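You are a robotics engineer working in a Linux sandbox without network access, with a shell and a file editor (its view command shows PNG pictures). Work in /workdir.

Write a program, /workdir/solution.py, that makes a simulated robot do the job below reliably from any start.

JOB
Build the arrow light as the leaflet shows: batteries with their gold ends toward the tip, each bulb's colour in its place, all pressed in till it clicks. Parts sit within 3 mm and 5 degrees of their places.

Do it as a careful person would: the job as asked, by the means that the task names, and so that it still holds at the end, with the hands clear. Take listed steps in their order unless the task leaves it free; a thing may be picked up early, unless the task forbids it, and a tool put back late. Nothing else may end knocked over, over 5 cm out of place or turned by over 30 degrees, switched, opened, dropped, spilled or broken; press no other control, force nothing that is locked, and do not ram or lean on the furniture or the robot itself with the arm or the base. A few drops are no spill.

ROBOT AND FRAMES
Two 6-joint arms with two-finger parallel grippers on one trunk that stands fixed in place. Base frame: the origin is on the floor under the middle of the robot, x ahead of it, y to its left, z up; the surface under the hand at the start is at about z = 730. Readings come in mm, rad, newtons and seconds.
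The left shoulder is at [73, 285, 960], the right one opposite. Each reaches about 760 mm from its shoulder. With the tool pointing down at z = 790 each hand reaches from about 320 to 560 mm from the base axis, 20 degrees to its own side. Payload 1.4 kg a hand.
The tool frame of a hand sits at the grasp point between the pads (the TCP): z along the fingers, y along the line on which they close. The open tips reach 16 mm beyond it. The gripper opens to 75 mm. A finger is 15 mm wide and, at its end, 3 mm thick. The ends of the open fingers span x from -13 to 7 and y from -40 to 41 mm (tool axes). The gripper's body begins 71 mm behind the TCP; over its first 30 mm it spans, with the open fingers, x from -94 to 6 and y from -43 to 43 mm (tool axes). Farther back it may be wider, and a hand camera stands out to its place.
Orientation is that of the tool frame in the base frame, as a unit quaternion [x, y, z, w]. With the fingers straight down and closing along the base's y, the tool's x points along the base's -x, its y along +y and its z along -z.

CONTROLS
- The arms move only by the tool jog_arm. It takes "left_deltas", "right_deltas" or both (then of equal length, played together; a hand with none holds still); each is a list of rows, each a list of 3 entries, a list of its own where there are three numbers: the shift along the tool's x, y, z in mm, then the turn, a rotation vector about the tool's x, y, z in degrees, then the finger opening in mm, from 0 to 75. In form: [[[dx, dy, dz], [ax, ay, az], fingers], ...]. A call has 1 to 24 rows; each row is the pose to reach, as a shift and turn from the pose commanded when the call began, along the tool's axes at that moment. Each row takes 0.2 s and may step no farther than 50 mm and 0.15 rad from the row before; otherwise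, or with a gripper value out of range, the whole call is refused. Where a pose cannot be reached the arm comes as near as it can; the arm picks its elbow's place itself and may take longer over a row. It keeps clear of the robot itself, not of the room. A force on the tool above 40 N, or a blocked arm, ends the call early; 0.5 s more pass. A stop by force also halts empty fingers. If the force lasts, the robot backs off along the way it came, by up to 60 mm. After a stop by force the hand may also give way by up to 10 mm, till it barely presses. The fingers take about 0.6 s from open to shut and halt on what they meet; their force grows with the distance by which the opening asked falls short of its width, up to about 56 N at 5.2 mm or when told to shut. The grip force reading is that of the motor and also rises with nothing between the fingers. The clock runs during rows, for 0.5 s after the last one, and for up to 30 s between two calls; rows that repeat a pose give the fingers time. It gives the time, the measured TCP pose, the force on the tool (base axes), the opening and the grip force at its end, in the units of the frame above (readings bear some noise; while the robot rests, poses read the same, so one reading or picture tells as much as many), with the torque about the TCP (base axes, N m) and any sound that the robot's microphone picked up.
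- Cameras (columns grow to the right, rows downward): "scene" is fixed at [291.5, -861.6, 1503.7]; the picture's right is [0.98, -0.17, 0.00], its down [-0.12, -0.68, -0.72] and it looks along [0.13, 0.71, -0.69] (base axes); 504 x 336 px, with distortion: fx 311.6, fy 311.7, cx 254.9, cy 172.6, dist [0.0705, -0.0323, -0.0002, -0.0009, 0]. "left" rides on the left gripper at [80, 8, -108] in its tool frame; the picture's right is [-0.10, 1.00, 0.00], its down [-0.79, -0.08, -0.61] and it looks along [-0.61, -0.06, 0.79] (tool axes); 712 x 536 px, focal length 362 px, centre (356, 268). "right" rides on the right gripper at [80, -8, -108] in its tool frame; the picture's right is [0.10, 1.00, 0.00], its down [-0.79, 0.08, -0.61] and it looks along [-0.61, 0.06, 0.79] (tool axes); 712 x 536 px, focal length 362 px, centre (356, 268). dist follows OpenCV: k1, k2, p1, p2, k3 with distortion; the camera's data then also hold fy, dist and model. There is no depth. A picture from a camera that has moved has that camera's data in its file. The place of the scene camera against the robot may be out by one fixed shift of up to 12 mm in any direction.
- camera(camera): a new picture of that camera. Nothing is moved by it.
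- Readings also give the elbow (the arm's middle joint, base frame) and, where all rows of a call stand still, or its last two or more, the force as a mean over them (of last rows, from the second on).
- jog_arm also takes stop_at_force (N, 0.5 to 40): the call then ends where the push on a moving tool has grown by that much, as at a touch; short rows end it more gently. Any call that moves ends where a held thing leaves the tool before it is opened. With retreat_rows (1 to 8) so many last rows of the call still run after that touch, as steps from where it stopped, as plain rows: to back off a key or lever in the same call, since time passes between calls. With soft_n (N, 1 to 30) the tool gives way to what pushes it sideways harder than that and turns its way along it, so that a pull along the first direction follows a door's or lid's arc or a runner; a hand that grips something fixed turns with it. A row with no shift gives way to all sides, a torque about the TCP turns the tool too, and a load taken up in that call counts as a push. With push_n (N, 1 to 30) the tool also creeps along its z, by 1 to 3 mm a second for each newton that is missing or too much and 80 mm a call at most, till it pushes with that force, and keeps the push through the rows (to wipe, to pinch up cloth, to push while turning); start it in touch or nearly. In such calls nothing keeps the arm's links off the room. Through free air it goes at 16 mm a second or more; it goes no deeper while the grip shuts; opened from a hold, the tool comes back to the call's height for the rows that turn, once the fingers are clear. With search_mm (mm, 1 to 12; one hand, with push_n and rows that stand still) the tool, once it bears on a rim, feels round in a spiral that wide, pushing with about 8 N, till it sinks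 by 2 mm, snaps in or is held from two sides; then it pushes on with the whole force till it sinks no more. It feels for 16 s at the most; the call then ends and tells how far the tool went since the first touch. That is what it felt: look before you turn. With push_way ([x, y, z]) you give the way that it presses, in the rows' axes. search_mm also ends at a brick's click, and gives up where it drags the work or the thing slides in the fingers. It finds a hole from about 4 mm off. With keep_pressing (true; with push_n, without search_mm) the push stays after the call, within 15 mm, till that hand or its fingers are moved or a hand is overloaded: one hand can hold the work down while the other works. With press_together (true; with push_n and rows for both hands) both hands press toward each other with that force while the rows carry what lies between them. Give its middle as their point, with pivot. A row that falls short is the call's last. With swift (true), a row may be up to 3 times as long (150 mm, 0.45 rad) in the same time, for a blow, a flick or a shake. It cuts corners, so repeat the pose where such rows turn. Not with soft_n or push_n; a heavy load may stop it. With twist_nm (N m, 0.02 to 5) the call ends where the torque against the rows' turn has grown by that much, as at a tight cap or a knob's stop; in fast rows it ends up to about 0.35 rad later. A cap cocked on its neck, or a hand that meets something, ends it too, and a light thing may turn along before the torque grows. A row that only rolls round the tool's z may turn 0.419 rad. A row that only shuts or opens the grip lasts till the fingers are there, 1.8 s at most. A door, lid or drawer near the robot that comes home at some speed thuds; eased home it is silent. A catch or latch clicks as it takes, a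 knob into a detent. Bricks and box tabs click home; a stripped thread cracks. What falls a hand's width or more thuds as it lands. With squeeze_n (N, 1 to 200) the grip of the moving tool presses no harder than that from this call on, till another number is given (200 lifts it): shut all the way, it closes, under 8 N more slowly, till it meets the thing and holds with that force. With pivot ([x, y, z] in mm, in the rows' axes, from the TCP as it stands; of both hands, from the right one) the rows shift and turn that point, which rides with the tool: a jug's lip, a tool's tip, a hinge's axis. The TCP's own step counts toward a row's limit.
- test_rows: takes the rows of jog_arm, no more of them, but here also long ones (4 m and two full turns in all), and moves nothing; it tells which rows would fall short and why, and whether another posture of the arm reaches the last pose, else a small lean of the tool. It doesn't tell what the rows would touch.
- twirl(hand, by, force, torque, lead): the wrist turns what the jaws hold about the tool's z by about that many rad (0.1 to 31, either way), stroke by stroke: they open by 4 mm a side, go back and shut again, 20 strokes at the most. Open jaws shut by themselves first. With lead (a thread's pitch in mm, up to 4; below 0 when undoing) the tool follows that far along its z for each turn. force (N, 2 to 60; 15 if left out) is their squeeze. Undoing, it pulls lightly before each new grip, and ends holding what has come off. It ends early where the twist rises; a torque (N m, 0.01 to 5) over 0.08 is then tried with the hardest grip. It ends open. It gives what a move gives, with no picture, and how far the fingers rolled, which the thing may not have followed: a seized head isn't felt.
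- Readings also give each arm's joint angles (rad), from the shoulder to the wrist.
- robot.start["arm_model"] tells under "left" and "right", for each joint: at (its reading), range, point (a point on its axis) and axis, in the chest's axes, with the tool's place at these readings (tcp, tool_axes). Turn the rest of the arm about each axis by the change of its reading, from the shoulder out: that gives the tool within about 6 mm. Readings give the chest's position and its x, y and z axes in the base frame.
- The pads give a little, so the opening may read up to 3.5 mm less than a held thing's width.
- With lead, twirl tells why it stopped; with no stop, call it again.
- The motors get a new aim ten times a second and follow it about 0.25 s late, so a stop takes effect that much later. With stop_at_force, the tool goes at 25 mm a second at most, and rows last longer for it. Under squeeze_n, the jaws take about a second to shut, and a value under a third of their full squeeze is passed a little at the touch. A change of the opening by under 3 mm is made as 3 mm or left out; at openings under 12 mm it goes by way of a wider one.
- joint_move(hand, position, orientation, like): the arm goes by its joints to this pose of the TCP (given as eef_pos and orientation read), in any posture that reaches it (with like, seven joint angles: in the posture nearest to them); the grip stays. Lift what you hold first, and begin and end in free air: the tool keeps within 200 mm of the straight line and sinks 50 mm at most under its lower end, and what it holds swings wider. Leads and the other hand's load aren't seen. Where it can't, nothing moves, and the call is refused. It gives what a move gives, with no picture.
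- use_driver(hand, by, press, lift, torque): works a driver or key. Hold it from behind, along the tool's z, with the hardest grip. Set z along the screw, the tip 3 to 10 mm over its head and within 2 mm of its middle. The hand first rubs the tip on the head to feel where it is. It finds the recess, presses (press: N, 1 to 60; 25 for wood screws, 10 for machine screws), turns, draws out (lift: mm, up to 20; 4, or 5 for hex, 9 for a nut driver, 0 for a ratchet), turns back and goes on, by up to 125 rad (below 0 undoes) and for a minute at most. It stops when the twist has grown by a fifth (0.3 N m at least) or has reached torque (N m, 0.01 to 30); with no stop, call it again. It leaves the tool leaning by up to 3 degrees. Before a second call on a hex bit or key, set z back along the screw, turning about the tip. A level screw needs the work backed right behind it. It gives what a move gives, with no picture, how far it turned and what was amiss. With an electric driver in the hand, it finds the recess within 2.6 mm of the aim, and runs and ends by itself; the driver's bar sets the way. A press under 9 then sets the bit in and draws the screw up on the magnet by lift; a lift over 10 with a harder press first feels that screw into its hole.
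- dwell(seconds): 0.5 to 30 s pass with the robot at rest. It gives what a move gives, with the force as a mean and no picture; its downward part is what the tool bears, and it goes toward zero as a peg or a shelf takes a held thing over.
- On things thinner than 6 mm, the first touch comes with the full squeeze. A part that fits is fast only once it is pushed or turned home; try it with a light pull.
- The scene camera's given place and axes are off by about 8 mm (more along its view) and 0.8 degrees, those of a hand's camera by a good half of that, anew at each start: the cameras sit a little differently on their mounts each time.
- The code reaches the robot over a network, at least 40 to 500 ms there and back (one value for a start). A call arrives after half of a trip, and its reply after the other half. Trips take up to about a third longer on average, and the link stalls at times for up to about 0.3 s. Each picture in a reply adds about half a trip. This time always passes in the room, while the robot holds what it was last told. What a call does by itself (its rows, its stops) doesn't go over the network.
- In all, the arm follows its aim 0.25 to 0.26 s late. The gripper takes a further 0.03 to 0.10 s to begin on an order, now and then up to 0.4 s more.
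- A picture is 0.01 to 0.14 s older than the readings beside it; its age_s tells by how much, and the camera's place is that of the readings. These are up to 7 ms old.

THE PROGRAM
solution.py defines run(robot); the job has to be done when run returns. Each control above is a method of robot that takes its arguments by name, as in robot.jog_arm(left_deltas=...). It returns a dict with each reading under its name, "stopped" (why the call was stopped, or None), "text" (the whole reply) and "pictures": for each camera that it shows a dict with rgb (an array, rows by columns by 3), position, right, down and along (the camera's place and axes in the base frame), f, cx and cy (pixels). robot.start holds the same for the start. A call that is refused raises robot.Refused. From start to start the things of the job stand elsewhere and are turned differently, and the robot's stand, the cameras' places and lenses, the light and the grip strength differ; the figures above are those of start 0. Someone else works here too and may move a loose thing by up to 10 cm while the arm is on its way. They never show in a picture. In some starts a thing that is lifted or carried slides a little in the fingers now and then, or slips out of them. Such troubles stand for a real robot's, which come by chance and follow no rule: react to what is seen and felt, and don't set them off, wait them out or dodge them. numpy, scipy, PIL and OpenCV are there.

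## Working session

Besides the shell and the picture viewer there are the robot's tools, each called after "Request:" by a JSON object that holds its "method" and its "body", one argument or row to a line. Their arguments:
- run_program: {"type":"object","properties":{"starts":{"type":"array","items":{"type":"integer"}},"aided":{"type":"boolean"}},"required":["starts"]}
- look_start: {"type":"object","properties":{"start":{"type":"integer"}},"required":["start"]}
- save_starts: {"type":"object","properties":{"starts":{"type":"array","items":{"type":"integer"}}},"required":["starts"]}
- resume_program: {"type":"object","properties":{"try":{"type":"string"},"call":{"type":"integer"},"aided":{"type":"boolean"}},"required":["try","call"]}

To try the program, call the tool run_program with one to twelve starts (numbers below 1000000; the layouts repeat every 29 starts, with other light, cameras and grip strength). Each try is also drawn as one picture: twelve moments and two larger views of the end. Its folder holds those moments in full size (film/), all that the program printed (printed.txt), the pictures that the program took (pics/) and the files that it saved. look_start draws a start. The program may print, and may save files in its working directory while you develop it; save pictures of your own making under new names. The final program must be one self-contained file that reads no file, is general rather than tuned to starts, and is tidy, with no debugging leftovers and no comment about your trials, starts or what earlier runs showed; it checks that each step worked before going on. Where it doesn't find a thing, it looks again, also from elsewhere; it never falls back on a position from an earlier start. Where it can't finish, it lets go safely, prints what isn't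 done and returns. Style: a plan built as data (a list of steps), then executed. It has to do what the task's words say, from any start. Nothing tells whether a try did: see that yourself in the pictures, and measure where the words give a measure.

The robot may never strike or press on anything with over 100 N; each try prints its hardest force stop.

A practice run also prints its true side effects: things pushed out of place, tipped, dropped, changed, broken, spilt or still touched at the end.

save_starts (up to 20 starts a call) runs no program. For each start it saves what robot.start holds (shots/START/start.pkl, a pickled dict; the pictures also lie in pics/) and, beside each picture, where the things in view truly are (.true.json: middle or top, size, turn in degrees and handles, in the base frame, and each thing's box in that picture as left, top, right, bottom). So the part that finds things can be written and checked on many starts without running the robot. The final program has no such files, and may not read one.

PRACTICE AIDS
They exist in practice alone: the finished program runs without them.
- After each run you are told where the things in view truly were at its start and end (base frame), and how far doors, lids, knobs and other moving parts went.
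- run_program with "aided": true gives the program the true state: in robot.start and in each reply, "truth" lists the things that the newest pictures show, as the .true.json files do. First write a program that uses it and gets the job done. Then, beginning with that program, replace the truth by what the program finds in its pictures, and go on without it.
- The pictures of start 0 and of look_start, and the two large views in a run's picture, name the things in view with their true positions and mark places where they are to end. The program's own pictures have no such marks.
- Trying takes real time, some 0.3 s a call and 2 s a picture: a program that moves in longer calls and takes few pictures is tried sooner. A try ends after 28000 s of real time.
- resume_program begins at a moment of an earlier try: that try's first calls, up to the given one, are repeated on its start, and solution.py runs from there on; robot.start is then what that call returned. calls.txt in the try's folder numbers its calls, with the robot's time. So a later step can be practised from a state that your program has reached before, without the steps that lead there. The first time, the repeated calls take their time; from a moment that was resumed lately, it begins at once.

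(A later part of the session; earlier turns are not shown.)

```bash
cd /workdir; sed -n 300,472p src/job.py
```

```text
        self.check_grip()

    def put_down(self, tool):
        """Lowers what the hand holds onto the table, and lets go."""
        self.arm.reach(raised(tool, 10), 7)
        self.arm.move(tool, 3)
        self.let_go()

    def recover(self):
        """After a failure: lets go safely of what is held, and takes the hand up."""
        arm = self.arm
        try:
            if not arm.sure:
                arm.ease()
            if self.held and self.gripping():
                arm.move(raised(arm.pose, 25), 6)
                self.set_aside()
            elif self.held:
                self.drop_it()
            elif arm.pose[2, 3] < CLEAR:
                arm.move(raised(arm.pose, 35), 7)
        except Failed:
            if self.held:
                self.drop_it()

    def drop_it(self):
        """Opens the hand, low over the table if something is in it, and notes where the part should be."""
        arm, (part, _, G) = self.arm, self.held
        place = arm.pose @ G
        try:
            if arm.width > 1.2 and place[2, 3] > TABLE + 35:
                arm.push(3)
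                arm.ease()
            self.let_go()
        except Failed:
            self.held = None
        if part.kind != 'case' and part not in self.loose:
            part.T, part.score = raised(place, TABLE + 15 - place[2, 3]), 1000
            self.loose.append(part)

    # ------------------------------------------------------------ the case

    def awkwardness(self, C):
        """How hard the arms would find the work with the case at each of the poses C."""
        total = np.zeros(len(C))
        for hands, tools, cost in self.working_poses:
            least = np.full(len(C), 40.)
            for extra, hand in zip((0, 4), hands):
                still = (total < 80) & (least > extra)
                least[still] = np.minimum(least[still], (strain(self.arms[hand], C[still, None] @ tools, 40) + cost).min(1) + extra)
            total += least
        return total

    def face_grasp(self, face, C):
        """The best grasp with which the left hand can put the face on the case at C, or None."""
        arm, ground, seat = self.arms['left'], Ground([(SHAPES['face'].blocks, face.T)]), C @ PLAN[3].seat
        options = [cheapest(((cost, Grasp(hold, tool, cost)) for cost, tool in
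                             feasible(arm, ground, tools, costs + strain(arm, seat @ inv(face.T) @ tools, 45), hold.opening, 50, 0)
                             if self.way_for(arm, 'face', face.T, seat, inv(tool) @ face.T) is not None), 3)
                   for hold, tools, costs in grasps(HOLDS['face'], face.T)]
        best = cheapest(filter(None, options))

    def free_places(self, xs, yaws):
        """The poses at which the case would stand free, and the room round it at each."""
        x, y, yaw = combinations(xs, range(-100, 161, 20), yaws)
        ground, places = self.ground(case=False), pose(rz(yaw), np.c_[x, y, np.full(len(x), TABLE)])
        feet = apply(places, CASE_FOOT)
        room = np.array([ground.room(X) for X in feet])
        free = (feet[..., 0].min(1) > STAND_FRONT) & (feet[..., 0].max(1) < LEAFLET) & (room >= 9)
        return places[free], room[free]

    def place_case(self):
        """Stands the case where both arms can do all the work on it."""
        for _ in range(5):
            self.find_case()
            faces = [part for part in self.loose if part.kind == 'face']
            face = max(faces, key=lambda part: part.score) if faces else self.find('face')
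            places, room = self.free_places(range(280, 421, 15), range(0, 360, 12))
            rating = self.awkwardness(places) + 30 / room + 2 * (1 - places[:, :3, 0] @ self.case[:3, 0])
            best = next((i for i in np.argsort(rating)[:100] if self.face_grasp(face, places[i])), None)
            if self.awkwardness(self.case[None])[0] < (np.inf if best is None else rating[best] + 5) and self.face_grasp(face, self.case):
                self.site = self.case
                return
            if best is None:
                raise Failed('no room for the case')
            self.move_case(places[best])
        raise Failed('the case does not stay in place')

    def move_case(self, goal):
        """Carries the case to goal, or as far toward it as one grasp allows."""
        C, ground = self.case, self.ground()
        holds = sorted(((cost, arm, Grasp(hold, tool, cost)) for arm in self.arms.values() for hold, tools, costs in grasps(HOLDS['case'], C)
                        for cost, tool in itertools.islice(feasible(arm, ground, tools, costs, hold.opening, 90), 60)), key=lambda h: h[0])
        stops = sorted(self.free_places(range(300, 501, 25), range(0, 360, 20))[0], key=lambda Q: np.linalg.norm(apply(Q - goal, CASE_FOOT)))
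        for Q in [goal] + stops[:150]:
            for _, arm, grasp in holds:
                G = inv(grasp.tool) @ C
                if strain(arm, Q @ inv(G), 90) < 2 and self.way_for(arm, 'case', C, Q, G) is not None:
                    self.use(arm.hand).opening = grasp.hold.opening
                    arm.travel(raised(grasp.tool, 55))
                    if 'case' not in self.look().found or np.linalg.norm((self.case - C)[:3, 3]) > 15:
                        return
                    self.close_on(Part('case', self.case), grasp._replace(tool=self.case @ inv(G)))
                    self.bring(raised(Q @ inv(self.held.G), 30))
                    self.put_down(raised(Q @ inv(self.held.G), -3))
                    return self.cal.place('case', Q, 5, 8)
        raise Failed('no way to move the case')

    # ------------------------------------------------------------ the small parts

    def placing(self, arm, ground, step, G, tilt=0):
        """The best (cost, pose) of the tool for putting in the step's part when it is held as G, or None.

        With a tilt, the part is taken to be turned that far about its tip."""
        fitting = FITTINGS[step.kind]
        G = pinned(ry(tilt) @ G[:3, :3], -fitting.tip * UP, apply(G, -fitting.tip * UP))
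        tools, cost = placings(step.kind, raised(self.case @ step.seat, fitting.rest), G)
        if step.kind == 'face':
            return cost[0], tools[0]
        if self.held:
            mouth = step.seat[None, :3, 3] + (fitting.entry + 2 - fitting.tip) * UP
            unseen = [self.cover.hidden(mouth, eye)[0] for eye in (inv(self.case) @ tools @ MOUNT[arm.hand])[:, :3, 3]]
            cost = cost + .5 * np.abs(arm.joints(tools) - arm.q).max(1) + 3 * np.array(unseen)
        return cheapest(feasible(arm, ground, tools, cost, HOLDS[step.kind][0].width + 7, fitting.hover, 0), 12 if self.held else 4)

    def direct_grasp(self, arm, ground, step, part, among=12):
        """The best grasp with which the part can go straight into its place, even if it turns a little in the fingers, or None."""
        options = []
        for hold, tools, costs in grasps(HOLDS[step.kind], part.T):
            costs = costs + misfit(step.kind, inv(tools) @ part.T) + shunned(tools, part.snags)
            fit = np.isfinite(costs)
            for cost, tool in itertools.islice(feasible(arm, ground, tools[fit], costs[fit], hold.opening, 45, 1.5, hold.width), among):
                G = pinched(step.kind, hold, inv(tool) @ part.T)
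                if (one := self.placing(arm, ground, step, G, 3)) and (other := self.placing(arm, ground, step, G, -3)):
                    options.append(Grasp(hold, tool, cost + (one[0] + other[0]) / 2))
        return min(options, key=lambda grasp: grasp.cost, default=None)

    def any_grasp(self, arm, part, others=True):
        """The best grasp with which the part can be moved, or None; without others, as if no other part were loose."""
        things = self.furniture() + [(SHAPES[other.kind].blocks, other.T) for other in self.loose if others and other is not part]
        ground = Ground(things + [(STEM_BLOCKS, part.T)] * int(part.kind in GLOBES and part.T[2, 2] < .8))
        for least, slack in ((1.5, 0), (0, 0), (0, 14)):
            options = []
            for hold, tools, costs in grasps(HOLDS[part.kind] + SPARE_HOLDS[part.kind], part.T):
                costs = costs + toppling(part.kind, inv(tools) @ part.T) + shunned(tools, part.snags)
                options += [Grasp(hold, tool, cost) for cost, tool in
                            itertools.islice(feasible(arm, ground, tools, costs, hold.opening, 35, least, hold.width, slack), 60)]
            if options:
                return min(options, key=lambda grasp: grasp.cost)
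        return None

    def choose_grasp(self, step, part, wary):
        """The grasp for the part, and whether it takes the part straight to the step's place, if there is a step.

        Being wary, it takes no bulb there whose slope is in doubt."""
        if part.kind == 'face':
            return self.face_grasp(part, self.case), True
        doubtful = len(part.snags) > 1 or (wary and part.kind in COLOUR_CHANNEL and not part.flat)
        grasp = self.direct_grasp(self.arm, self.ground(without=part), step, part) if step and not doubtful else None
        return (grasp, True) if grasp else (self.any_grasp(self.arm, part), False)

    def neighbour_in_the_way(self, part):
        """A loose part that keeps the hand from this one and can itself be taken, seen from close by."""
        if grasp := part.kind != 'face' and self.any_grasp(self.arm, part, others=False):
            hand = apply(raised(grasp.tool, max(0, TABLE + 1.01 - lowest(grasp.tool, grasp.hold.opening))), hand_points(grasp.hold.opening))
            for other in sorted(self.loose, key=lambda p: np.linalg.norm(p.place - part.place))[1:6]:
                in_the_way = other.kind != 'face' and Ground([(SHAPES[other.kind].blocks, other.T)]).room(hand) < 3
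                if in_the_way and self.any_grasp(self.arm, other) and (other := self.inspect(other)):
                    return other
        part.snags.append(self.arm.pose)
        raise Failed(f'no way to take the {part.kind}')
```

```bash
cd /workdir; cat src/plan.py
```

```text
# ---------------------------------------------------------------- planning grasps and places

def box_faces(low, high, step):
    axes = [np.linspace(a, b, int((b - a) / step) + 2) for a, b in zip(low, high)]
    P = np.stack(np.meshgrid(*axes), -1).reshape(-1, 3)
    return P[((P == low) | (P == high)).any(1)]


def finger_points():
    """Points on one finger, whose inner face is at y = 0."""
    ridge, thick = np.array(FINGER_RIDGE)[::-1], np.array(FINGER_THICK + [(26, -50), (30, -62)])[::-1]
    points = []
    for z in (15.5, 13, 10, 6, 2, -3, -8, -14, -21, -28, -35, -42, -49, -60):
        back, outer = np.interp(z, ridge[:, 1], ridge[:, 0]), np.interp(z, thick[:, 1], thick[:, 0])
        step = 4.5 if z > -10 else 9
        points += itertools.product(np.linspace(back, 6.3, int((6.3 - back) / step) + 2), np.linspace(0, outer, int(outer / 12) + 2), [z])
    return np.array(points)


FINGER_RIDGE = [(-4.5, 15.5), (-11, 10), (-31, -6), (-56, -28), (-78, -42), (-96, -49)]
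FINGER = finger_points()
FINGER_CORNERS = FINGER[ConvexHull(FINGER).vertices]
PALM = np.vstack([box_faces((-97, -52, -96), (10, 52, -68), 15), box_faces((-20, -68, -96), (10, 68, -62), 15), HAND[HAND[:, 2] < -60],
                  combinations([78], (-8, 8), [-98]).T, combinations((91, 104), (-24, -8, 8, 24), [-112]).T, combinations([-97, 10], (-52, 0, 52), [-130]).T])


def fingers(points, opening):
    points = points + [0, opening / 2, 0]
    return np.vstack([points, points * [1, -1, 1]])


def hand_points(opening):
    return np.vstack([fingers(FINGER, opening), PALM])


def lowest(tools, opening):
    """The height of the hand's lowest point."""
    points = np.vstack([fingers(FINGER_CORNERS, opening), HAND[HAND[:, 2] < -60]])
    return (tools[..., 2, :3] @ points.T).min(-1) + tools[..., 2, 3]


class Ground:
    """The heights of things that lie on the table, given as (blocks, pose)."""

    CELL, CORNER, MARGINS = 1.5, np.array([60., -900.]), (0, 1.5, 3, 4.5, 6, 9, 15)

    def __init__(self, things):
        heights = np.full((600, 1200), TABLE, np.float32)
        blocks = [apply(T, block) for blocks, T in things for block in blocks]
        for X in sorted(blocks, key=lambda X: X[:, 2].max()):
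            cells = np.round((X[:, :2] - self.CORNER)[:, ::-1] / self.CELL * 8).astype(np.int32)
            cv2.fillConvexPoly(heights, cv2.convexHull(cells), float(X[:, 2].max()), shift=3)
        sizes = [2 * round(margin / self.CELL) + 1 for margin in self.MARGINS]
        self.layers = np.array([cv2.dilate(heights, cv2.getStructuringElement(cv2.MORPH_ELLIPSE, (n, n))) for n in sizes])

    def heights(self, X):
        """For each margin, the greatest height within it of each point."""
        i = np.clip(np.round((np.asarray(X)[..., :2] - self.CORNER) / self.CELL).astype(int), 0, [599, 1199])
        return self.layers[:, i[..., 0], i[..., 1]]

    def room(self, X):
        """How far the points may stray sideways and still be above everything; -1 if they are not."""
        free = (X[:, 2] > self.heights(X) + 1).all(1).sum()
        return self.MARGINS[free - 1] if free else -1


LEANS = (-36, -33, -28, -20, -10, -5, 0, 5, 10, 20, 28, 34, 39, 43, 47, 51)
Hold = namedtuple('Hold', 'point closing width opening pads skews rolls cost leans flips', defaults=((0,), (0,), 0, LEANS, (0, 180)))
Hold.__doc__ = """A way to hold a thing. point and closing are in its own frame; a thing that is round about its z
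and held across has no closing. pads tell where between the fingers the point may lie, best first."""
Grasp = namedtuple('Grasp', 'hold tool cost')
PAD_MIDDLE = -2.


def pads(*depths, x=PAD_MIDDLE):
    return [(x, 0, depth) for depth in depths]


def either_way(*angles):
    return [0] + [s * angle for angle in angles for s in (-1, 1)]


HOLDS = {
    'case': [Hold((-14.5, v, 26), (0, 1, 0), 31.5, 41, pads(2, 5), leans=LEANS[3:-5]) for v in (39.25, -39.25)],
    'face': [Hold((u, v, 13), (0, 1, 0), 3, 16, pads(10), cost=abs(u + 10) / 15) for u in (-10, 5, -30, -55) for v in (53.5, -53.5)],
    'battery': [Hold((0, 0, 0), None, 14, opening, pads(9.5, 11, 12.5), either_way(10), either_way(8), cost) for opening, cost in ((27, 0), (21, 4))],
    'plaque': [Hold((u, 0, 0), (0, 1, 0), 28, 42, pads(10, 12, 14), either_way(8), either_way(8), abs(u) / 12) for u in either_way(18, 36)],
    'knob': [Hold((0, 0, 0), None, 21, 34, pads(9, 11, 7) + pads(11, x=1.5))],
    **{kind: [Hold((0, 0, 0), None, 25.7, opening, pads(6, 8, 10), either_way(15, 30), either_way(10, 20), cost) for opening, cost in ((38, 0), (32, 4))]
       for kind in COLOUR_CHANNEL}}
SPARE_BULB_HOLDS = [
    *(Hold((0, 0, 0), None, 25.7, opening, pads(9, 11.5), range(-90, 90, 15), either_way(10, 20, 28, 35, 40, 45), cost) for opening, cost in ((38, 2), (33, 6))),
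    Hold((0, 0, -9), UP, 47, 62, pads(8, 10, 12), cost=6),
    Hold((0, 0, -23), None, 11.2, 25, pads(11, 13, x=3), either_way(10, 20, 30), either_way(8, 16), 7, LEANS[-6:], (0,))]
SPARE_HOLDS = {  # only good for moving a part out of a corner, or in from afar
    'battery': [Hold((0, 0, u), None, 14, opening, pads(11, 12.5) + pads(11, 13, x=3), either_way(10, 20), either_way(8, 16, 24), abs(u) / 5 + cost)
                for opening, cost in ((27, 2), (21, 6)) for u in either_way(15)] + [Hold((0, 0, 0), UP, 50, 64, pads(8, 10, 12) + pads(12, x=3), cost=4)],
    'plaque': [Hold((u, 0, 0), (0, 1, 0), 28, 38, pads(12, 14, x=3), either_way(8, 16), either_way(8), 3 + abs(u) / 12) for u in either_way(20, 40)],
    'knob': [Hold((0, 0, 0), None, 21, 30, pads(11, 13, x=1.5), either_way(12), either_way(10, 20), 4)],
    **{kind: SPARE_BULB_HOLDS for kind in COLOUR_CHANNEL}}


def grasps(holds, P):
    """For each hold on a thing at P: the hold, the tool's poses and their costs."""
    for hold in holds:
        standing = hold.closing is None and abs(P[2, 2]) > .8
        if (hold.closing is UP or hold.point[2] < -20) and abs(P[2, 2]) > .5:
            continue
        y = np.array([0., 1, 0]) if standing else unit(np.cross(UP, P[:3, 2])) if hold.closing is None else P[:3, :3] @ hold.closing
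        x = unit(np.cross(y, UP))
        flip, skew, lean, roll, pad = combinations(range(0, 360, 15) if standing else hold.flips, (0,) if standing else hold.skews,
                                                   hold.leans, (0,) if standing else hold.rolls, range(len(hold.pads)))
        points = np.array(hold.pads)[pad.astype(int)]
        tools = pinned(np.c_[x, y, np.cross(x, y)] @ down(flip + skew, lean, roll), points, apply(P, hold.point))
        crooked = (skew / max(15, skew.max() / 1.5)) ** 2 + (roll / max(9, roll.max() / 3)) ** 2 + (lean / 32) ** 2
        yield hold, tools, hold.cost + crooked + np.linalg.norm(points - hold.pads[0], axis=1) / 2


def backed(tool, distance):
    """The tool's pose drawn back as steeply as it can be without the fingers moving sideways."""
    return pose(tool[:3, :3], tool[:3, 3] + distance * unit(UP - tool[:3, 1] * tool[2, 1]))


def pinched(kind, hold, G):
    """The thing's pose in the tool, G, once the pads have centred it and turned it flat to themselves."""
    y, axis = np.array([0., 1, 0]), G[:3, 2]
    closing = unit(y - axis * axis[1]) if hold.closing is None else G[:3, :3] @ hold.closing
    R = G[:3, :3] if kind in GLOBES and hold.closing is None else onto(closing * np.sign(closing[1]), y) @ G[:3, :3]
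    return pinned(R, hold.point, apply(G, hold.point) * [1, 0, 1])


def strain(arm, tools, rise=30, slack=0):
    """A cost for the joints' nearness to their limits at and above the poses; infinite out of reach."""
    margin = np.minimum(arm.margin(tools), arm.margin(raised(tools, rise)))
    return np.where((margin > .09) & in_room(tools, slack), 3 * np.clip(1 - margin / .4, 0, 1) ** 2, np.inf)


def feasible(arm, ground, tools, cost, opening, rise=30, least=1.5, width=None, slack=0):
    """The poses that the arm reaches with room for its hand, as (cost, pose), about the cheapest first.

    Given the width to which the fingers will close, they need room for that too, and one may rest on the table till then."""
    dip = np.maximum(0, TABLE + 1.01 - lowest(tools, opening))
    clear = dip == 0 if width is None else lowest(tools, width) > TABLE
    cost, points = np.where(clear, cost + dip + strain(arm, tools, rise, slack), np.inf), hand_points(opening)
    for i in np.argsort(cost)[:np.isfinite(cost).sum()]:
        tool = raised(tools[i], dip[i])
        room = ground.room(apply(tool, points))
        if room >= least:
            closing = 15 if width is None else ground.room(apply(tool, fingers(FINGER, width + 5)))
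            if closing >= 0:
                yield cost[i] + 6 / max(room, 1) + 3 / max(closing, 1) - .2, tools[i]


def shunned(tools, tried):
    """A cost for being turned much like the poses that were tried in vain."""
    return sum(8 * np.exp(((tools[:, :3, :3] * T[:3, :3]).sum((1, 2)) - 3) / .15) for T in tried)


def cheapest(options, among=25):
    """The cheapest of the first few options, which begin with their cost; None if there are none."""
    return min(itertools.islice(options, among), key=lambda option: option[0], default=None)


def placings(kind, P, G):
    """The tool's poses, with their costs, that put a thing held as G at P or as good as."""
    spins = np.arange(0, 360, 6) if kind in ROUND else np.zeros(1)
    tools = P @ pose(rz(spins)) @ inv(G)
    return tools, 12 * tools[:, 2, 1] ** 2 + 4 * (1 + tools[:, 2, 2])


def grounded(tools, kind, G, opening):
    """The tool's poses at the height at which the part held as G, or else the opening hand, just meets the table."""
    part = apply(tools @ G, np.vstack(SHAPES[kind].blocks))[..., 2].min(-1)
    return raised(tools, (TABLE - np.minimum(part, lowest(tools, opening) - 1.1))[..., None])


def layings(kind, G, opening):
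    """The tool's best poses, with their costs, for laying a part held as G down along x at the origin.

    A knob that cannot be stood upright is laid on its side."""
    lean, roll = combinations(range(-40, 41, 4), range(-24, 25, 4))
    axes = down(0, lean, roll) @ G[:3, :3]
    slope = np.degrees(np.arcsin(np.clip(axes[:, 2, 2], -1, 1)))
    tilt = np.abs(slope - np.degrees(np.arcsin(LYING[kind][2, 2])))
    tilt = np.minimum(tilt, 38 + np.abs(slope)) if kind == 'knob' else tilt
    along = axes[:, :, 0 if LYING[kind][2, 2] > .9 else 2]
    tools = grounded(pinned(down(-heading(along.T), lean, roll), G[:3, 3], TABLE * UP), kind, G, opening)
    cost = tilt / 3 + (lean / 32) ** 2 + (roll / 14) ** 2 + np.abs((tools @ G)[:, 2, 3] - TABLE - LYING[kind][2, 3]) / 2
    best = np.argsort(cost)[:16]
    return raised(tools[best], -TABLE), cost[best] - cost.min()


def misfit(kind, G):
    """A cost for putting a part in when it is held as G; infinite where it cannot go in."""
    x, y, z = -G[..., 0, 2], -G[..., 1, 2], -G[..., 2, 2]
    slant = np.degrees(np.arctan2(x, z))
    if kind == 'battery':
        return np.where((np.abs(y) < .1) & (np.abs(z) < .22) & (np.abs(G[..., 0, 3] - PAD_MIDDLE) < 6), 0, np.inf)
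    if kind in COLOUR_CHANNEL:
        return np.where((np.abs(y) < .2) & (slant > 22) & (slant < 48), np.maximum(slant - 36, 0) / 4, np.inf)
    return np.where((np.abs(y) < .2) & (np.abs(slant) < (50 if kind == 'knob' else 30)), 0, np.inf)


def toppling(kind, G):
    """A cost for how far from upright a knob that is held as G would have to be put down."""
    return np.maximum(0, np.degrees(np.arccos(np.clip(-G[..., 2, 2], -1, 1))) - 35) / 4 * (kind == 'knob')


def followed(grasp, before, part):
    """The grasp's tool pose, shifted and swung as the part has been since it was at before."""
    axis = 2 if part.kind in ROUND else 0
    swing = heading(part.T[:2, axis]) - heading(before[:2, axis]) if abs(before[2, axis]) < .8 else 0
    point = apply(inv(grasp.tool) @ before, grasp.hold.point)
    return pinned(rz(swing) @ grasp.tool[:3, :3], point, apply(part.T, grasp.hold.point))


def carry_ways(P, Q, height):
    """Both ways round for a large flat thing from P to Q at that height; it turns where nothing is near."""
    first, last = heading(P[:2, 0]), heading(Q[:2, 0])
    short = (last - first + 180) % 360 - 180
    for swing in (short, short - 360 * np.sign(short)):
        a, b = ([np.clip(T[0, 3], 345, 520) if abs(swing) > 8 else T[0, 3], T[1, 3]] for T in (P, Q))
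        keys = np.array([[*P[:2, 3], 0], [*a, 0], [*b, swing], [*Q[:2, 3], swing]])
        run = np.r_[0, np.cumsum(np.linalg.norm(np.diff(keys, axis=0) * [1, 1, 4], axis=1) + 1e-6)]
        x, y, yaw = (np.interp(np.linspace(0, run[-1], int(run[-1] / 22) + 2), run, key) for key in keys.T)
        yield pose(rz(first + yaw), np.c_[x, y, np.full(len(x), height)])


def reaches_along(arm, tools):
    """Whether the arm can follow the poses without a jump."""
    return arm.margin(tools).min() > .07 and np.abs(np.diff(arm.joints(tools), axis=0)).max() < .6
```

```bash
cd /workdir; cat src/parts.py
```

```text
# ---------------------------------------------------------------- finding the loose parts

LEVELS = TABLE + np.array([0, BOARD_TOP, CASE_RIM + FACE_PLATE])


class Part:
    """A loose part. Bulbs, batteries and the knob have z along their axis, toward the globe's top,
    the gold end and the lid; a bulb's origin is the middle of its globe.

    flat tells that it rests squarely on what is under it; snags are the grasps that did not get it."""

    def __init__(self, kind, T, score=0.):
        self.kind, self.T, self.score, self.snags, self.flat = kind, T, score, [], False

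    @property
    def place(self):
        return self.T[:3, 3]

    def overlaps(self, other):
        reach = {'face': 400, 'plaque': 60, 'battery': 13}.get(self.kind, 20) if self.kind == other.kind else 12
        return np.linalg.norm(self.place - other.place) < reach


def filled(mask, size):
    mask = cv2.morphologyEx(mask.astype(np.uint8), cv2.MORPH_CLOSE, cv2.getStructuringElement(cv2.MORPH_ELLIPSE, (size, size)))
    return cv2.drawContours(mask, cv2.findContours(mask, cv2.RETR_EXTERNAL, cv2.CHAIN_APPROX_SIMPLE)[0], -1, 1, -1)


def hulls_of(mask):
    return [cv2.convexHull(c) for c in cv2.findContours(filled(mask, 3), cv2.RETR_EXTERNAL, cv2.CHAIN_APPROX_SIMPLE)[0]]


def on_table(view, X):
    """Whether a part could lie at X. Near the leaflet, which has pictures of parts, there has to be table round it."""
    inside = 150 < X[0] < 780 and abs(X[1]) < 730 and TABLE - 6 < X[2] < TABLE + 90
    if not inside or X[0] < LEAFLET + 10 or X[1] < -200:
        return inside
    px = view.sees(ring(28, X[2], 16, X))
    cols, rows = np.round(px[view.free(px)]).astype(int).T
    return view.colour('table')[rows, cols].sum() > 2


def spots(view, mask, radius, level):
    """The middles, at that level, of the patches that are about twice radius thick."""
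    depth, found = cv2.distanceTransform(np.pad(mask, 1), cv2.DIST_L2, 5)[1:-1, 1:-1], []
    rows, cols = np.nonzero((depth >= cv2.dilate(depth, np.ones((7, 7), np.uint8))) & (depth > 2.5))
    for i in np.argsort(-depth[rows, cols])[:150]:
        X = view.on_level([cols[i], rows[i]], level)
        away = apply(inv(view.camera), X)[2]
        size = depth[rows[i], cols[i]] * away / view.f / radius
        if on_table(view, X) and away < 560 and .55 < size < 1.7 and all(np.linalg.norm(X - Y) > 1.4 * radius for Y in found):
            found.append(X)
    return found


def share_of(view, mask, where):
    where = where & view.mask
    return mask[where].mean() if where.any() else 0.


def outward_shape(kind, T):
    """What shows of a part at T; a standing bulb's stem is inside something."""
    return GLOBES[kind] if kind in GLOBES and T[2, 2] > .95 else SHAPES[kind]


def judge(view, kind, T):
    """How much speaks for that part at T, and the share of its edges that the picture shows."""
    shape = outward_shape(kind, T)
    seen = evidence([(view, view.camera)], shape, T)[0]
    if len(seen) < 14:
        return -99., 0.
    score, share = (seen - .4).sum(), seen.mean()
    if kind in ROUND:
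        patch = shape.patch(view, inv(view.camera) @ T)
        if kind == 'battery':
            wanted = [(patch == 1, view.colour('gold') | view.colour('yellow'), .15), (patch == 2, view.colour('navy'), .4)]
        else:
            wanted = [(patch == 1, view.colour('dim' if kind == 'knob' else kind), .35)]
        for where, mask, least in wanted:
            if (where & view.mask).sum() > 25 and share_of(view, mask, where) < least:
                return -99., 0.
        if kind in COLOUR_CHANNEL:
            stem = (patch == 2) & view.mask
            score -= .25 * np.sqrt(stem.sum()) * share_of(view, view.colour('wood') | view.colour(kind), stem)
    return score, share


def best_guess(view, kind, guesses, doubt, keep=4):
    """The best of the guessed poses after fitting, as a Part, or None."""
    sights, best = [(view, view.camera)], None
    if len(guesses) > keep:
        guesses = sorted(guesses, key=lambda T: -(evidence(sights, outward_shape(kind, T), T, 4)[0] - .4).sum())[:keep]
    for T in guesses:
        T = fit(sights, outward_shape(kind, T), T, doubt(T), (7, 5, 4, 3, 2, 2))[0]
        score, share = judge(view, kind, T)
        if share > (.72 if kind == 'knob' else .45) and (best is None or score > best.score):
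            best = Part(kind, T, score)
    return best


def best_of(parts):
    return max(filter(None, parts), key=lambda part: part.score, default=None)


def lying_doubt(swing, tilt, shift, rise):
    return lambda T: outer_spread(T, [tilt, tilt, swing], [shift, shift, rise])


def rested(view, part, ground):
    """The part fitted again as resting squarely on what is under it, where that fits as well."""
    kind, axis = part.kind, part.T[:3, 2 if part.kind in ROUND else 0]
    if kind == 'face' or (kind in GLOBES and axis[2] > .95) or (kind == 'knob' and axis[2] < .8):
        return part
    best = None
    for level in LEVELS:
        T = pose(rz(heading(axis)) @ LYING[kind][:3, :3], view.on_level(view.sees(part.place), level + LYING[kind][2, 3]))
        under = ground.heights(apply(T, FEET[kind]))
        square = (np.abs(under[[0, 2]] - level) < 1).all()
        if abs(T[2, 3] - part.place[2]) < 12 and (square or (kind in GLOBES and abs(under[0, 0] - level) < 1)):
            again = best_guess(view, kind, [T if square else pose(part.T[:3, :3], T[:3, 3])], lying_doubt(8, .7 if square else 6, 5, 1.2))
            if again and again.score > (.85 if part.place[2] > T[2, 3] else .6) * part.score - 2:
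                again.flat = square
                best = best_of([best, again])
    return best or part


def find_bulbs(view, kind, wanted, ground):
    ball = Body([(lathe([(13.3 * np.sin(a), 13.3 * np.cos(a)) for a in np.linspace(.1, 3.04, 12)], 24), COLOUR_CHANNEL[kind], 1)])
    patches = cv2.drawContours(np.zeros(view.mask.shape, np.uint8), hulls_of(view.colour(kind)), -1, 1, -1)
    for X in filter(wanted, spots(view, patches, 13, TABLE + 22)):
        X = fit([(view, view.camera)], ball, pose(p=X), spread(.1, [12, 12, 9]), (12, 12, 8, 6, 4, 4))[0][:3, 3]
        levels = [view.on_level(view.sees(X), level + 13) for level in LEVELS]
        at = [Y for Y in levels if ground.heights(Y)[2] > Y[2] - 14][-1]
        found = [best_guess(view, kind, [pose(rz(a) @ ry(t), at) for a in range(0, 360, 12) for t in (75, 94)], lying_doubt(15, 6, 6, 2), 6)]
        for top in (HOLDER_TOP, SOCKET_TOP):
            at = view.on_level(view.sees(X), TABLE + top + 18)
            if ground.heights(at)[0] > TABLE + top - 2 and (standing := best_guess(view, kind, [pose(p=at)], lying_doubt(1, 1, 5, 1.5))):
                standing.flat = True
                standing.score *= 1.25
                found.append(standing)
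        yield best_of(found)


def find_batteries(view, wanted):
    navy, done = filled(view.colour('navy'), 5), set()
    labels = cv2.connectedComponents(navy)[1]
    for X in filter(wanted, spots(view, navy, 7, TABLE + 13)):
        rows, cols = np.nonzero(labels == labels[tuple(np.round(view.sees(X)).astype(int)[::-1])])
        near = view.on_level(np.c_[cols, rows], TABLE + 13)
        middle = near[np.linalg.norm(near - X, axis=1) < 40].mean(0)
        if tuple(middle.round()) not in done:
            done.add(tuple(middle.round()))
            anchors = [view.on_level(view.sees(middle), TABLE + z) for z in (8, 17, 28)] + [X]
            guesses = [nudge(pose(rz(a) @ ry(t), at), [0, 0, 0, 0, 0, 7.5]) for at in anchors for a in range(0, 360, 12) for t in (75, 90, 105)]
            yield best_guess(view, 'battery', guesses, lying_doubt(12, 6, 8, 4), 8)


def find_plaque(view, wanted, bulbs):
    text = view.without([(SHAPES['red'].blocks, part.T) for part in bulbs if part.kind == 'red']).colour('pink')
    rows, cols = np.nonzero(text & (cv2.blur(view.colour('white') * np.float32(1), (15, 15)) > .08))
    points = view.on_level(np.c_[cols, rows], TABLE + 20)[:, :2]
    points = points[(points[:, 0] > 150) & (points[:, 0] < 830) & (np.abs(points[:, 1]) < 760)]
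    cells = np.zeros((180, 400), np.uint8)
    index = tuple(((points - [130, -800]) // 4).astype(int).T)
    cells[index] = 1
    count, labels = cv2.connectedComponents(cv2.dilate(cells, np.ones((3, 3), np.uint8)))
    for k in range(1, count):
        letters = points[labels[index] == k]
        if len(letters) < 40 or not wanted(np.r_[letters.mean(0), TABLE]):
            continue
        way = np.linalg.eigh(np.cov(letters.T))[1][:, 1]
        along = (letters - letters.mean(0)) @ way
        length = np.ptp(along)
        if 28 < length < 100:
            middle = view.sees([*(letters.mean(0) + way * (along.max() + along.min()) / 2), TABLE + 20])
            slides = [0] if length > 62 else np.arange(-1, 1.01, .25) * (72 - length) / 2
            guesses = [nudge(pose(rz(heading(way) + a) @ rx(t), view.on_level(middle, TABLE + z)), [0, 0, 0, s, 0, -7])
                       for a in (0, 180) for t in (-18, 0, 18) for z in (14, 19, 24, 32, 56) for s in slides]
            yield best_guess(view, 'plaque', guesses, lying_doubt(5, 8, 6, 4), 8)


def find_knob(view, wanted, ground):
    for hull in hulls_of(view.colour('dark')) + hulls_of(view.colour('dim')):
        middle, sides, _ = cv2.minAreaRect(hull)
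        X = view.on_level(middle, TABLE + 17)
        narrow, wide = np.sort(sides) * apply(inv(view.camera), X)[2] / view.f
        if 14 < narrow and wide < 42 and on_table(view, X) and view.distance(X) < 560 and wanted(X):
            places = [view.on_level(middle, level + 10) for level in LEVELS]
            borne = [at for at in places if abs(ground.heights(at)[0] + 10 - at[2]) < 1]
            yield best_of(best_guess(view, 'knob', [pose(R, at) for R in turns for at in ats], lying_doubt(15, 2, 6, 2))
                          for turns, ats in (([np.eye(3)], places), (rz(np.arange(0, 360, 20)) @ ry(90), places), ([rx(180)], borne)))


def find_face(view):
    for z in (TABLE + 21, TABLE + 3, TABLE + 40):
        for T, share, hits, _ in outline_fits(view, LARGE['face'], z, lying_doubt(10, 4, 30, 10)):
            if share > .7 and hits > 120:
                return Part('face', T, hits * share)
    return None


def find_parts(view, kinds, ground, wanted=lambda X: True):
    """The parts of these kinds that the view shows at the wanted places, the plainest first."""
    parts = [part for kind in COLOUR_CHANNEL if kind in kinds for part in find_bulbs(view, kind, wanted, ground) if part]
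    parts += find_plaque(view, wanted, list(parts)) if 'plaque' in kinds else []
    parts += find_batteries(view, wanted) if 'battery' in kinds else []
    parts += find_knob(view, wanted, ground) if 'knob' in kinds else []
    parts += [find_face(view)] if 'face' in kinds else []
    parts = distinct(part for part in parts if part and part.score > 3 and on_table(view, part.place))
    return distinct(rested(view, part, ground) for part in parts)


def distinct(parts):
    kept = []
    for part in sorted(parts, key=lambda p: -p.score):
        if not any(part.overlaps(other) for other in kept):
            kept.append(part)
    return kept


def refit(view, part):
    """The part as a closer view shows it near where it was seen, or None."""
    if part.kind == 'face':
        T, share, hits, _ = settle(view, SHAPES['face'], part.T, lying_doubt(3, 1, 5, 3)(part.T))
        return Part('face', T, hits * share) if share > .68 and hits > 70 else None
    guesses = [pose(part.T[:3, :3], part.place + [x, y, 0]) for x, y in itertools.product((0, -4, 4), repeat=2)]
    if best := best_guess(view, part.kind, guesses, lying_doubt(6, .7, 4, 1.5) if part.flat else lying_doubt(6, 4, 4, 3), 9):
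        best.flat = part.flat
    return best


def is_at(view, kind, T):
    """Whether the view shows a part of that kind at T."""
    best = best_guess(view, kind, [T], lying_doubt(2, 1, 2, 1.5))
    return bool(best) and np.linalg.norm(best.place - T[:3, 3]) < 4


def in_hand(view, kind, G):
    """The pose in the tool of a part that was held as G, from a view in the tool's frame."""
    def attempt(guess, turns, shift):
        T, share, hits, _ = fit([(view, view.camera)], SHAPES[kind], guess, outer_spread(guess, turns, [shift, .7, shift]),
                                (10, 8, 6, 5, 4, 3, 2, 2))
        return share * (hits > 20), T, hits

    swing = 8 if kind in GLOBES or kind == 'knob' else 2
    best = attempt(G, [swing, .8 if kind in GLOBES else 3, swing], 1.5)
    stem_hidden = kind in GLOBES and view.hides(inv(view.camera) @ G, [(0, 0, -26)]).all()
    for x, z, tilt in itertools.product((0, -5, 5), (0, 5), (0, -14, 14)):
        if best[0] > .7 or stem_hidden:
            break
        other = attempt(pose(ry(tilt) @ G[:3, :3], G[:3, 3] + [x, 0, z]), [swing, 7, swing], 3)
        best = other if other[0] > best[0] + .1 and other[2] > best[2] + 5 else best
    return best[1] if best[0] > .45 else G
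```

```bash
cd /workdir; cat src/arm.py; cat src/dev.py
```

```text
# ---------------------------------------------------------------- moving an arm

STIFFNESS = np.array([80., 80, 80, 10, 10, 10])
LAG = np.array([7.5, 20, 14, 23, 16.5, 13]) / 1000
RUN_UP = np.array([5, 4, 4, 6, 6, 6]) / 1000
HAND = np.array([(x, s * y, z) for s in (-1, 1) for x, y, z in
                 [(0, 24, 16), (-96, 50, -49), (10, 66, -66), (-96, 60, -190), (78, 24, -98), (104, 24, -112), (96, 24, -138)]])
CLEAR = TABLE + 90
STAND_FRONT, STAND_TOP, LEAFLET = 182., 925., 680.
REST = {'left': pose(down(40), [230, 470, 960]), 'right': pose(down(-40), [230, -470, 960])}


class Failed(Exception):
    """A move or a step did not work out."""


class Lost(Failed):
    """A thing was not found anywhere on the table."""


def camera_pose(picture):
    axes = np.array([picture['right'], picture['down'], picture['along']]).T
    return pose(Rot.from_matrix(axes).as_matrix(), picture['position'])


def in_room(T, slack=0):
    """Whether the hand is off the robot's stand, by slack less than usual, and its body short of the leaflet, which leans back."""
    x, y, z = np.moveaxis(apply(T, HAND), -1, 0)
    off_stand = (x > STAND_FRONT - slack) | (z > STAND_TOP - 3 * slack)
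    off_leaflet = (x < np.maximum(LEAFLET, T[..., 0, 3:]) + .45 * (z - TABLE)) | (y < -200) | (HAND[:, 2] > 0)
    return ((z > TABLE - 20) & off_stand & off_leaflet).all(-1)


class Arm:
    """Drives one soft arm by joint angles, leading each joint by the lag that friction causes."""

    def __init__(self, robot, hand, calibration):
        self.robot, self.hand, self.cal = robot, hand, calibration
        self.opening, self.aim, self.sure, self.clicks = 75., None, False, 0
        self.trim = np.array([np.zeros(6), np.zeros(6), [0, -.009, -.005, 0, 0, 0]])
        self.bear()
        self.take(robot.start)
        self.bracket = inv(fk(hand, self.q)) @ camera_pose(robot.start['pictures'][hand])

    def bear(self, points=(), weight=0., centre=(0, 0, 0)):
        """Notes what the hand carries, in the tool's frame."""
        self.bulk, self.burden = np.vstack([HAND, *points]), (weight, centre)

    def take(self, reply):
        self.reply = reply
        self.clicks += 'snap' in str(reply.get('heard'))
        read = pose(Rot.from_quat(reply[self.hand + '_orientation']).as_matrix(), reply[self.hand + '_eef_pos'])
        self.q = ik(self.hand, read)
        self.width, self.force = reply[self.hand + '_gripper_width'], np.array(reply[self.hand + '_ft_force'])

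    def picture(self):
        """Takes a picture; its camera's place is also the freshest reading of the joints."""
        reply = self.robot.camera(camera=self.hand)
        picture = reply['pictures'][self.hand]
        self.clicks += 'snap' in str(reply.get('heard'))
        self.q = ik(self.hand, camera_pose(picture) @ inv(self.bracket))
        return picture, self.q, self.width

    def at(self, q):
        return self.cal.tool(self.hand, q)

    @property
    def pose(self):
        return self.at(self.q)

    def joints(self, T):
        return self.cal.joints(self.hand, T)

    def margin(self, T):
        """How far the joints are from their limits, and the elbow from straight, with the tool at T."""
        q = self.joints(T)
        return np.minimum(np.minimum(q - LIM[:, 0], LIM[:, 1] - q).min(-1), q[..., 2] - .45)

    def sync(self, q=None):
        """Tells the arm an absolute aim, from which later rows count."""
        q = np.clip(self.q if q is None else q, LIM[:, 0] + .06, LIM[:, 1] - .06)
        T = fk(self.hand, q)
        try:
            self.take(self.robot.joint_move(hand=self.hand, position=T[:3, 3].tolist(), like=np.insert(q, 2, 0).tolist(),
                                            orientation=Rot.from_matrix(T[:3, :3]).as_quat().tolist()))
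        except self.robot.Refused:
            self.aim = self.q if self.aim is None else self.aim
            return False
        self.aim, self.sure = (self.q, False) if self.reply['stopped'] else (q, True)
        return self.sure

    def jog(self, steps, **options):
        """Sends rows of turns and shifts; gives why the arm did not get to their end, or None."""
        rows = [[s[3:].tolist(), np.degrees(s[:3]).tolist(), float(self.opening)] for s in steps]
        try:
            self.take(self.robot.jog_arm(**{self.hand + '_deltas': rows}, **options))
        except self.robot.Refused as refusal:
            return str(refusal)
        return self.reply['stopped'] or ('out of reach' if 'out of reach' in self.reply['text'] else None)

    def play(self, aims):
        """Goes through the joint aims; gives why the arm did not get to their end, or None."""
        path, last = [], self.aim
        for q in aims:
            q = np.clip(q, LIM[:, 0] + .055, LIM[:, 1] - .055)
            step = gap(fk(self.hand, last), fk(self.hand, q))
            n = int(max(np.linalg.norm(step[:3]) / .135, np.linalg.norm(step[3:]) / 44)) + 1
            path += [last + (q - last) * (i + 1) / n for i in range(n)]
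            last = q
        while path:
            part, path = path[:24], path[24:]
            trouble = self.jog([gap(fk(self.hand, self.aim), fk(self.hand, q)) for q in part])
            if trouble:
                self.aim, self.sure = self.q, False
                return trouble
            self.aim = part[-1]
        return None

    def lead(self, q, way):
        """How far each joint's aim has to be ahead of q as it moves that way (1, -1 or 0); friction grows with the load."""
        sag, lag = self.sag(q), LAG.copy()
        lag[1] *= np.linalg.norm(fk(self.hand, q)[:2, 3] - [60, 300 * SIDE[self.hand]]) / 350
        return sag + way * (lag + .55 * np.abs(sag)) + self.trim[way, range(6)]

    def follow(self, path, hold=1):
        """Follows joint angles, each joint led in the way that it moves."""
        aims, last, way = [], self.q, np.zeros(6, int)
        for q in path:
            moving = np.abs(q - last) > .0015
            way, last = np.where(moving, np.sign(q - last), way).astype(int), np.where(moving, q, last)
            aims.append(q + self.lead(q, way))
        return self.play(aims + aims[-1:] * hold)

    def line(self, start, end, step):
        """Joint angles along the straight way between two poses of the tool."""
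        d = gap(start, end)
        n = int(max(np.linalg.norm(d[3:]), np.linalg.norm(d[:3]) * 220) / step) + 1
        way = np.array([nudge(start, d * (i + 1) / n) for i in range(n)])
        if self.margin(way).min() < -.1:
            raise Failed('out of reach')
        return list(self.joints(way))

    def move(self, T, step=20.):
        """Goes straight to T, step mm a row."""
        trouble = self.follow(self.line(self.pose, T, step), 2)
        if trouble:
            raise Failed(trouble)

    def reach(self, T, step):
        """Goes straight to T and makes up for a miss, learning from it, unless the hand bears on something."""
        for _ in range(3):
            start = self.q
            self.move(T, step)
            if self.force[2] > 3.5:
                return
            moved = np.where(np.abs(self.q - start) > .003, np.sign(self.q - start), 0).astype(int)
            self.trim[moved, range(6)] += .7 * np.clip(self.joints(T) - self.q, -.015, .015) * np.abs(moved)
            self.trim = np.clip(self.trim, -.016, .016)
            if np.linalg.norm((self.pose - T)[:3, 3]) < 2 + self.burden[0] / 3:
                return

    def descend(self, T, high, low):
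        """Comes down over T from high to low. Each joint takes a run-up, so that friction errs alike every time."""
        path = self.joints(raised(T, np.linspace(high, low, 5)[:, None]))
        start = path[0] - np.where(path[-1] - path[0] < -.0015, -1, 1) * RUN_UP
        if trouble := self.follow(self.line(self.pose, raised(T, high), 7) + [start, start, path[0], *path], 2):
            raise Failed(trouble)

    def above(self, q):
        """q, or the joint angles nearby at which the hand and its load clear all things."""
        T = self.at(q)
        x, _, z = apply(T, self.bulk).T
        lack = (np.interp(x, [STAND_FRONT - 22, STAND_FRONT], [STAND_TOP, CLEAR]) - z).max()
        if lack <= 0:
            return q
        inward = unit([60 - T[0, 3], 300 * SIDE[self.hand] - T[1, 3], 0])
        choices = pose(T[:3, :3], T[:3, 3] + lack * UP + np.outer([0, 10, 20, 40, 60], inward))
        return self.joints(choices[np.minimum(self.margin(choices), .03).argmax()])

    def travel(self, T):
        """Goes up, across and down to T."""
        if self.margin(T) < .02:
            raise Failed('out of reach')
        if not self.sure:
            if self.aim is not None:
                self.play([self.above(self.q)])
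            self.sync()
        goal = self.joints(T)
        a, b = self.above(self.q), self.above(goal)
        n = int(max(np.abs(b - a) / [.085, .1, .1, .12, .12, .12])) + 1
        rise = [] if a is self.q else self.line(self.pose, self.at(a), 25)
        fall = [] if b is goal else self.line(self.at(b), T, 20)
        trouble = self.follow(rise + [self.above(a + (b - a) * (i + 1) / n) for i in range(n)] + fall)
        if trouble == 'out of reach' and self.sync(b):
            trouble = self.follow(self.line(self.pose, T, 20))
        if trouble:
            raise Failed(trouble)
        self.sync(self.aim)

    def grip(self, opening):
        self.opening = opening
        self.play([self.aim] * 4)

    def load(self, force, point, q):
        """The lead of the joints that pushes down with force at a point of the tool."""
        T, J = fk(self.hand, q + self.cal.offset(self.hand), True)
        return J.T @ np.r_[-UP, np.cross(T[:3, :3] @ point, -UP)] * force / 1000 / STIFFNESS

    def sag(self, q):
        """The lead that bears what the hand carries."""
        return -self.load(*self.burden, q)

    def press(self, T, point, force):
        """Presses down with a point of the tool, on the vertical through the pose T."""
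        T = raised(T, self.pose[2, 3] - T[2, 3])
        q, lower = self.joints(T), self.joints(raised(T, -2))
        return self.play([q + self.load(force, point, q) + self.sag(q) + .8 * LAG * np.sign(lower - q)] * 3)

    def push(self, force, **search):
        """Lets the robot's own force control push down, and feel round for a hole if so told."""
        way = fk(self.hand, self.q + self.cal.offset(self.hand))[:3, :3].T @ -UP
        self.jog(np.zeros((3, 6)), push_n=force, push_way=way.tolist(), **search)
        self.aim, self.sure = self.q, False

    def ease(self):
        """Stops pressing."""
        if self.sure:
            self.play([self.q + self.sag(self.q)] * 2)
        else:
            self.sync(self.q + self.sag(self.q))

    def viewpoint(self, target, distance, spin=None, unlike=None):
        """A tool pose from which the camera sees target ahead of the fingers.

        spin is the wanted turn of the hand, unlike a direction of view from which to keep away."""
        target = np.asarray(target, float)
        lean, roll, twist, far = combinations((-10, 0, 10, 20, 30, 40, 50), (-15, 0, 15), range(-90, 91, 30), (1, 1.25, 1.6))
        R = rz(heading(target[:2] - [60, 300 * SIDE[self.hand]])) @ ry(-lean) @ rx(roll) @ down(twist)
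        sight = ry(-19)[:, 2]
        T = pinned(R, self.cal.mount(self.hand)[:3, 3] + np.outer(far * distance, sight), target)
        cost = 3 * np.arccos(-(R @ sight)[:, 2]) ** 2 + 4 * (far - 1) + .25 * np.abs(self.joints(T) - self.q).max(1)
        cost += 0 if spin is None else np.abs(twist - spin) / 30
        cost += 0 if unlike is None else 8 * np.maximum(0, .5 - np.arccos(np.minimum(1, R @ sight @ unlike)))
        cost[(self.margin(T) < .16) | ~in_room(T) | (apply(T, self.bulk)[..., 2].min(1) < CLEAR - 5)] = np.inf
        if np.isinf(cost.min()):
            raise Failed('no place to look from')
        return T[cost.argmin()]
import pickle, io, os, time, traceback
np.set_printoptions(precision=1, suppress=True, linewidth=200)
cv2.setNumThreads(1)
G_ = globals()
class Log:
    """Development wrapper that records every call."""
    def __init__(s, robot):
        s.r = robot; s.start = robot.start; s.Refused = robot.Refused; s.log = []; s.n = 0; s.truth = robot.start.get('truth'); s.clock = 0; s.views = []; s.fails = 0; s.f = open('trace.txt', 'w')
    def say(s, *a):
        print(f'{s.n:4d} {s.clock:5.0f}', *a, file=s.f, flush=True)
    def __getattr__(s, n):
        if n.startswith('__'): raise AttributeError(n)
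        def f(**k):
            s.n += 1
            try: r = getattr(s.r, n)(**k)
            except s.Refused as e:
                s.say('   # REFUSED', n, str(e)[:150]); raise
            s.log.append((s.n, n, k, {a: b for a, b in r.items() if a != 'pictures'})); s.last = r; s.clock = r.get('clock', s.clock)
            if n == 'camera': s.truth = r.get('truth')
            for line in r['text'].split('\n'):
                if (':' not in line[:45] and 'allow a turn' not in line and line != 'taken') or any(w in line for w in ('sound', 'click', 'heard', 'thud')): s.say('   #', line[:200])
            if r.get('stopped'): s.say('   # STOP', r['stopped'][:200])
            return r
        return f
    def save(s):
        pickle.dump((s.log, s.views), open('log.pkl', 'wb'))
def named():
    d = {k: v for k, v in G_.items() if isinstance(v, type) and v.__module__ == Job.__module__}
    d.update(UP=UP, CLOSED=CLOSED); d.update({f'P{i}': s for i, s in enumerate(PLAN)}); d.update({f'H{k}{i}': h for k in HOLDS for i, h in enumerate(HOLDS[k] + SPARE_HOLDS.get(k, []))})
    d.update({'L' + k: v[0] for k, v in LARGE.items()})
    return d
def dump(job, robot, path):
    ids = {id(v): k for k, v in named().items()}; ids[id(robot)] = 'robot'
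    class P(pickle.Pickler):
        def persistent_id(s, o): return ids.get(id(o))
    for a in job.arms.values(): a.reply = None
    P(open(path, 'wb')).dump((robot.n, job))
def restore(path, robot):
    d = named(); d['robot'] = robot
    class U(pickle.Unpickler):
        def persistent_load(s, k): return d[k]
    n, job = U(open(path, 'rb')).load()
    if robot is not None: robot.n = n
    job.working_poses = working_poses()
    return job
def f3(C): return f'({C[0,3]:.1f},{C[1,3]:.1f},{heading(C[:2,0]):.1f})'
def fp(p): return f'{p.kind} {p.place} ax{p.T[:3, 2 if p.kind in ROUND else 0].round(2).tolist()} flat={p.flat} s{p.score:.0f}'
def ft(T): return f'{T[:3,3]} lean{np.degrees(np.arcsin(-T[2,0])):.0f} roll{np.degrees(np.arcsin(T[2,1])):.0f} yaw{heading(-T[:2,0]):.0f}'
def fg(h): return f'{h.G[:3,3]} z{h.G[:3,2].round(2).tolist()} x{h.G[:3,0].round(2).tolist()}'
KEY = {'battery': 'battery', 'plaque': 'plaque', 'knob': 'knob', 'face': 'teal', 'case': 'light case', 'red': 'red push', 'yellow': 'yellow push', 'blue': 'blue push'}
def terr(R, kind, T):
    X = apply(T, [0, 0, {'face': 9, 'case': 24}.get(kind, -9 * (kind in GLOBES))])
    c = [t for t in R.truth or [] if KEY[kind] in t['name']]
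    if not c: return ''
    t = min(c, key=lambda t: np.linalg.norm(X - t['centre']))
    return f'err{X - t["centre"]}' + (f' dyaw{(heading(T[:2,0]) - t["yaw"] + 180) % 360 - 180:.1f}' if kind not in ROUND and 'yaw' in t else '')
def instrument(R):
    def wrap(cls, name, after=None, before=None):
        old = getattr(cls, name)
        def new(s, *a, **k):
            if before: R.say(name, before(s, *a, **k))
            r = old(s, *a, **k)
            if after: R.say(name, after(s, r, *a, **k))
            return r
        setattr(cls, name, new)
    def looked(s, v):
        R.views.append(dict(n=R.n, hand=v.hand, q=v.q, camera=v.camera, tool=v.tool, white=s.sight.white[v.hand], width=s.arm.width, mount=s.cal.mount(v.hand), found=set(v.found), truth=R.truth,
                            things={k: s.cal.thing(k) for k in s.cal.height}, held=s.held and (s.held.part.kind, s.held.G), closed=s.sight.closed))
        return f'{v.hand[0]} {sorted(v.found)} ' + (f3(s.case) + ' ' + terr(R, 'case', s.case) if 'case' in v.found else '')
    wrap(Job, 'look', looked)
    wrap(Job, 'survey', lambda s, r: f'{ {k: f3(s.cal.thing(k)) for k in s.cal.height} }\n' + '\n'.join('        ' + fp(p) for p in s.loose))
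    wrap(Job, 'inspect', lambda s, r, p: f'{fp(r)} {terr(R, r.kind, r.T)}' if r else f'NONE at {fp(p)}')
    wrap(Job, 'close_on', lambda s, r, p, g: f'width {s.arm.width:.1f} G {fg(s.held)}', lambda s, p, g: f'{s.arm.hand} {fp(p)} {terr(R, p.kind, p.T)} tool {ft(g.tool)} cost {g.cost:.1f} hold {g.hold.point} {g.hold.width}')
    wrap(Job, 'feel', lambda s, r, v: f'w{s.arm.width:.1f} {fg(s.held)} {terr(R, s.held.part.kind, v.tool @ s.held.G)}')
    wrap(Job, 'move_case', None, lambda s, g: f'{f3(s.case)} -> {f3(g)}')
    wrap(Job, 'set_aside', lambda s, r, *a: fp(s.loose[-1]), lambda s, *a: '')
    wrap(Job, 'lower', lambda s, r, st, t, se: f'h{r:.1f} off{(s.arm.pose - t)[:2, 3]} F{s.arm.force} search {se}', lambda s, st, t, se: ft(t))
    wrap(Job, 'miss', lambda s, r, st: f'{r[0]} turn {r[1]}')
    wrap(Job, 'neighbour_in_the_way', None, lambda s, p: fp(p))
    wrap(Job, 'disown', None, lambda s, st: st.name)
    wrap(Job, 'height_over', lambda s, r, t: f'{r:.1f} F{s.arm.force}')
    wrap(Job, 'shows', lambda s, r, v, st: f'{r} {terr(R, st.kind, s.case @ st.seat)}')
    wrap(Job, 'press_home', lambda s, r, st, h: f'clicked {st in s.clicked}', lambda s, st, h: f'hard {len(h)}')
    wrap(Job, 'recover', None, lambda s: f'held {bool(s.held)} width {s.arm.width:.1f}')
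    wrap(Job, 'drop_it', None, lambda s: '')
    wrap(Job, 'find_case', None, lambda s: '')
    wrap(Arm, 'reach', lambda s, r, T, st: f'{(s.pose - T)[:3, 3]} F{s.force[2]:.1f}')
    wrap(Arm, 'push', None, lambda s, *a, **k: f'{a} {k}')
    old = Job.attempt
    def attempt(s, step, again):
        R.fails = R.fails * again + again
        if R.fails > 5 or R.clock > 2300: raise Lost('development limit')
        try: return old(s, step, again)
        except Failed as e:
            R.say('FAILED', e, [f'{f.name}:{f.lineno}' for f in traceback.extract_tb(e.__traceback__)][1:]); raise
    Job.attempt = attempt
def run(robot):
    R = Log(robot); instrument(R); cfg = {}
    if os.path.exists('/workdir/cfg.py'): exec(open('/workdir/cfg.py').read(), cfg)
    first, last = 0, cfg.get('last', 99)
    if cfg.get('resume') and robot.start['clock'] > 1:
        job = restore(cfg['resume'], R); first = int(cfg['resume'].split('/c')[-1].split('.')[0])
        for a in job.arms.values(): a.sure = False; a.take(robot.start)
    else: job = Job(R)
    try:
        for i, step in list(enumerate(PLAN))[first:last + 1]:
            dump(job, R, f'c{i}.pkl'); R.say(f'======== {i} {step.name} cpu {time.process_time():.0f}')
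            ok = job.do(step); R.save()
            if not ok: print('GAVE UP', step.name); break
        else: dump(job, R, f'c{i + 1}.pkl')
        job.finish(); print('clicked', len(job.clicked), 'clock', R.clock, 'cpu', round(time.process_time()))
    except Exception:
        R.say(traceback.format_exc()); print(traceback.format_exc()[-600:])
    finally: R.save()
```

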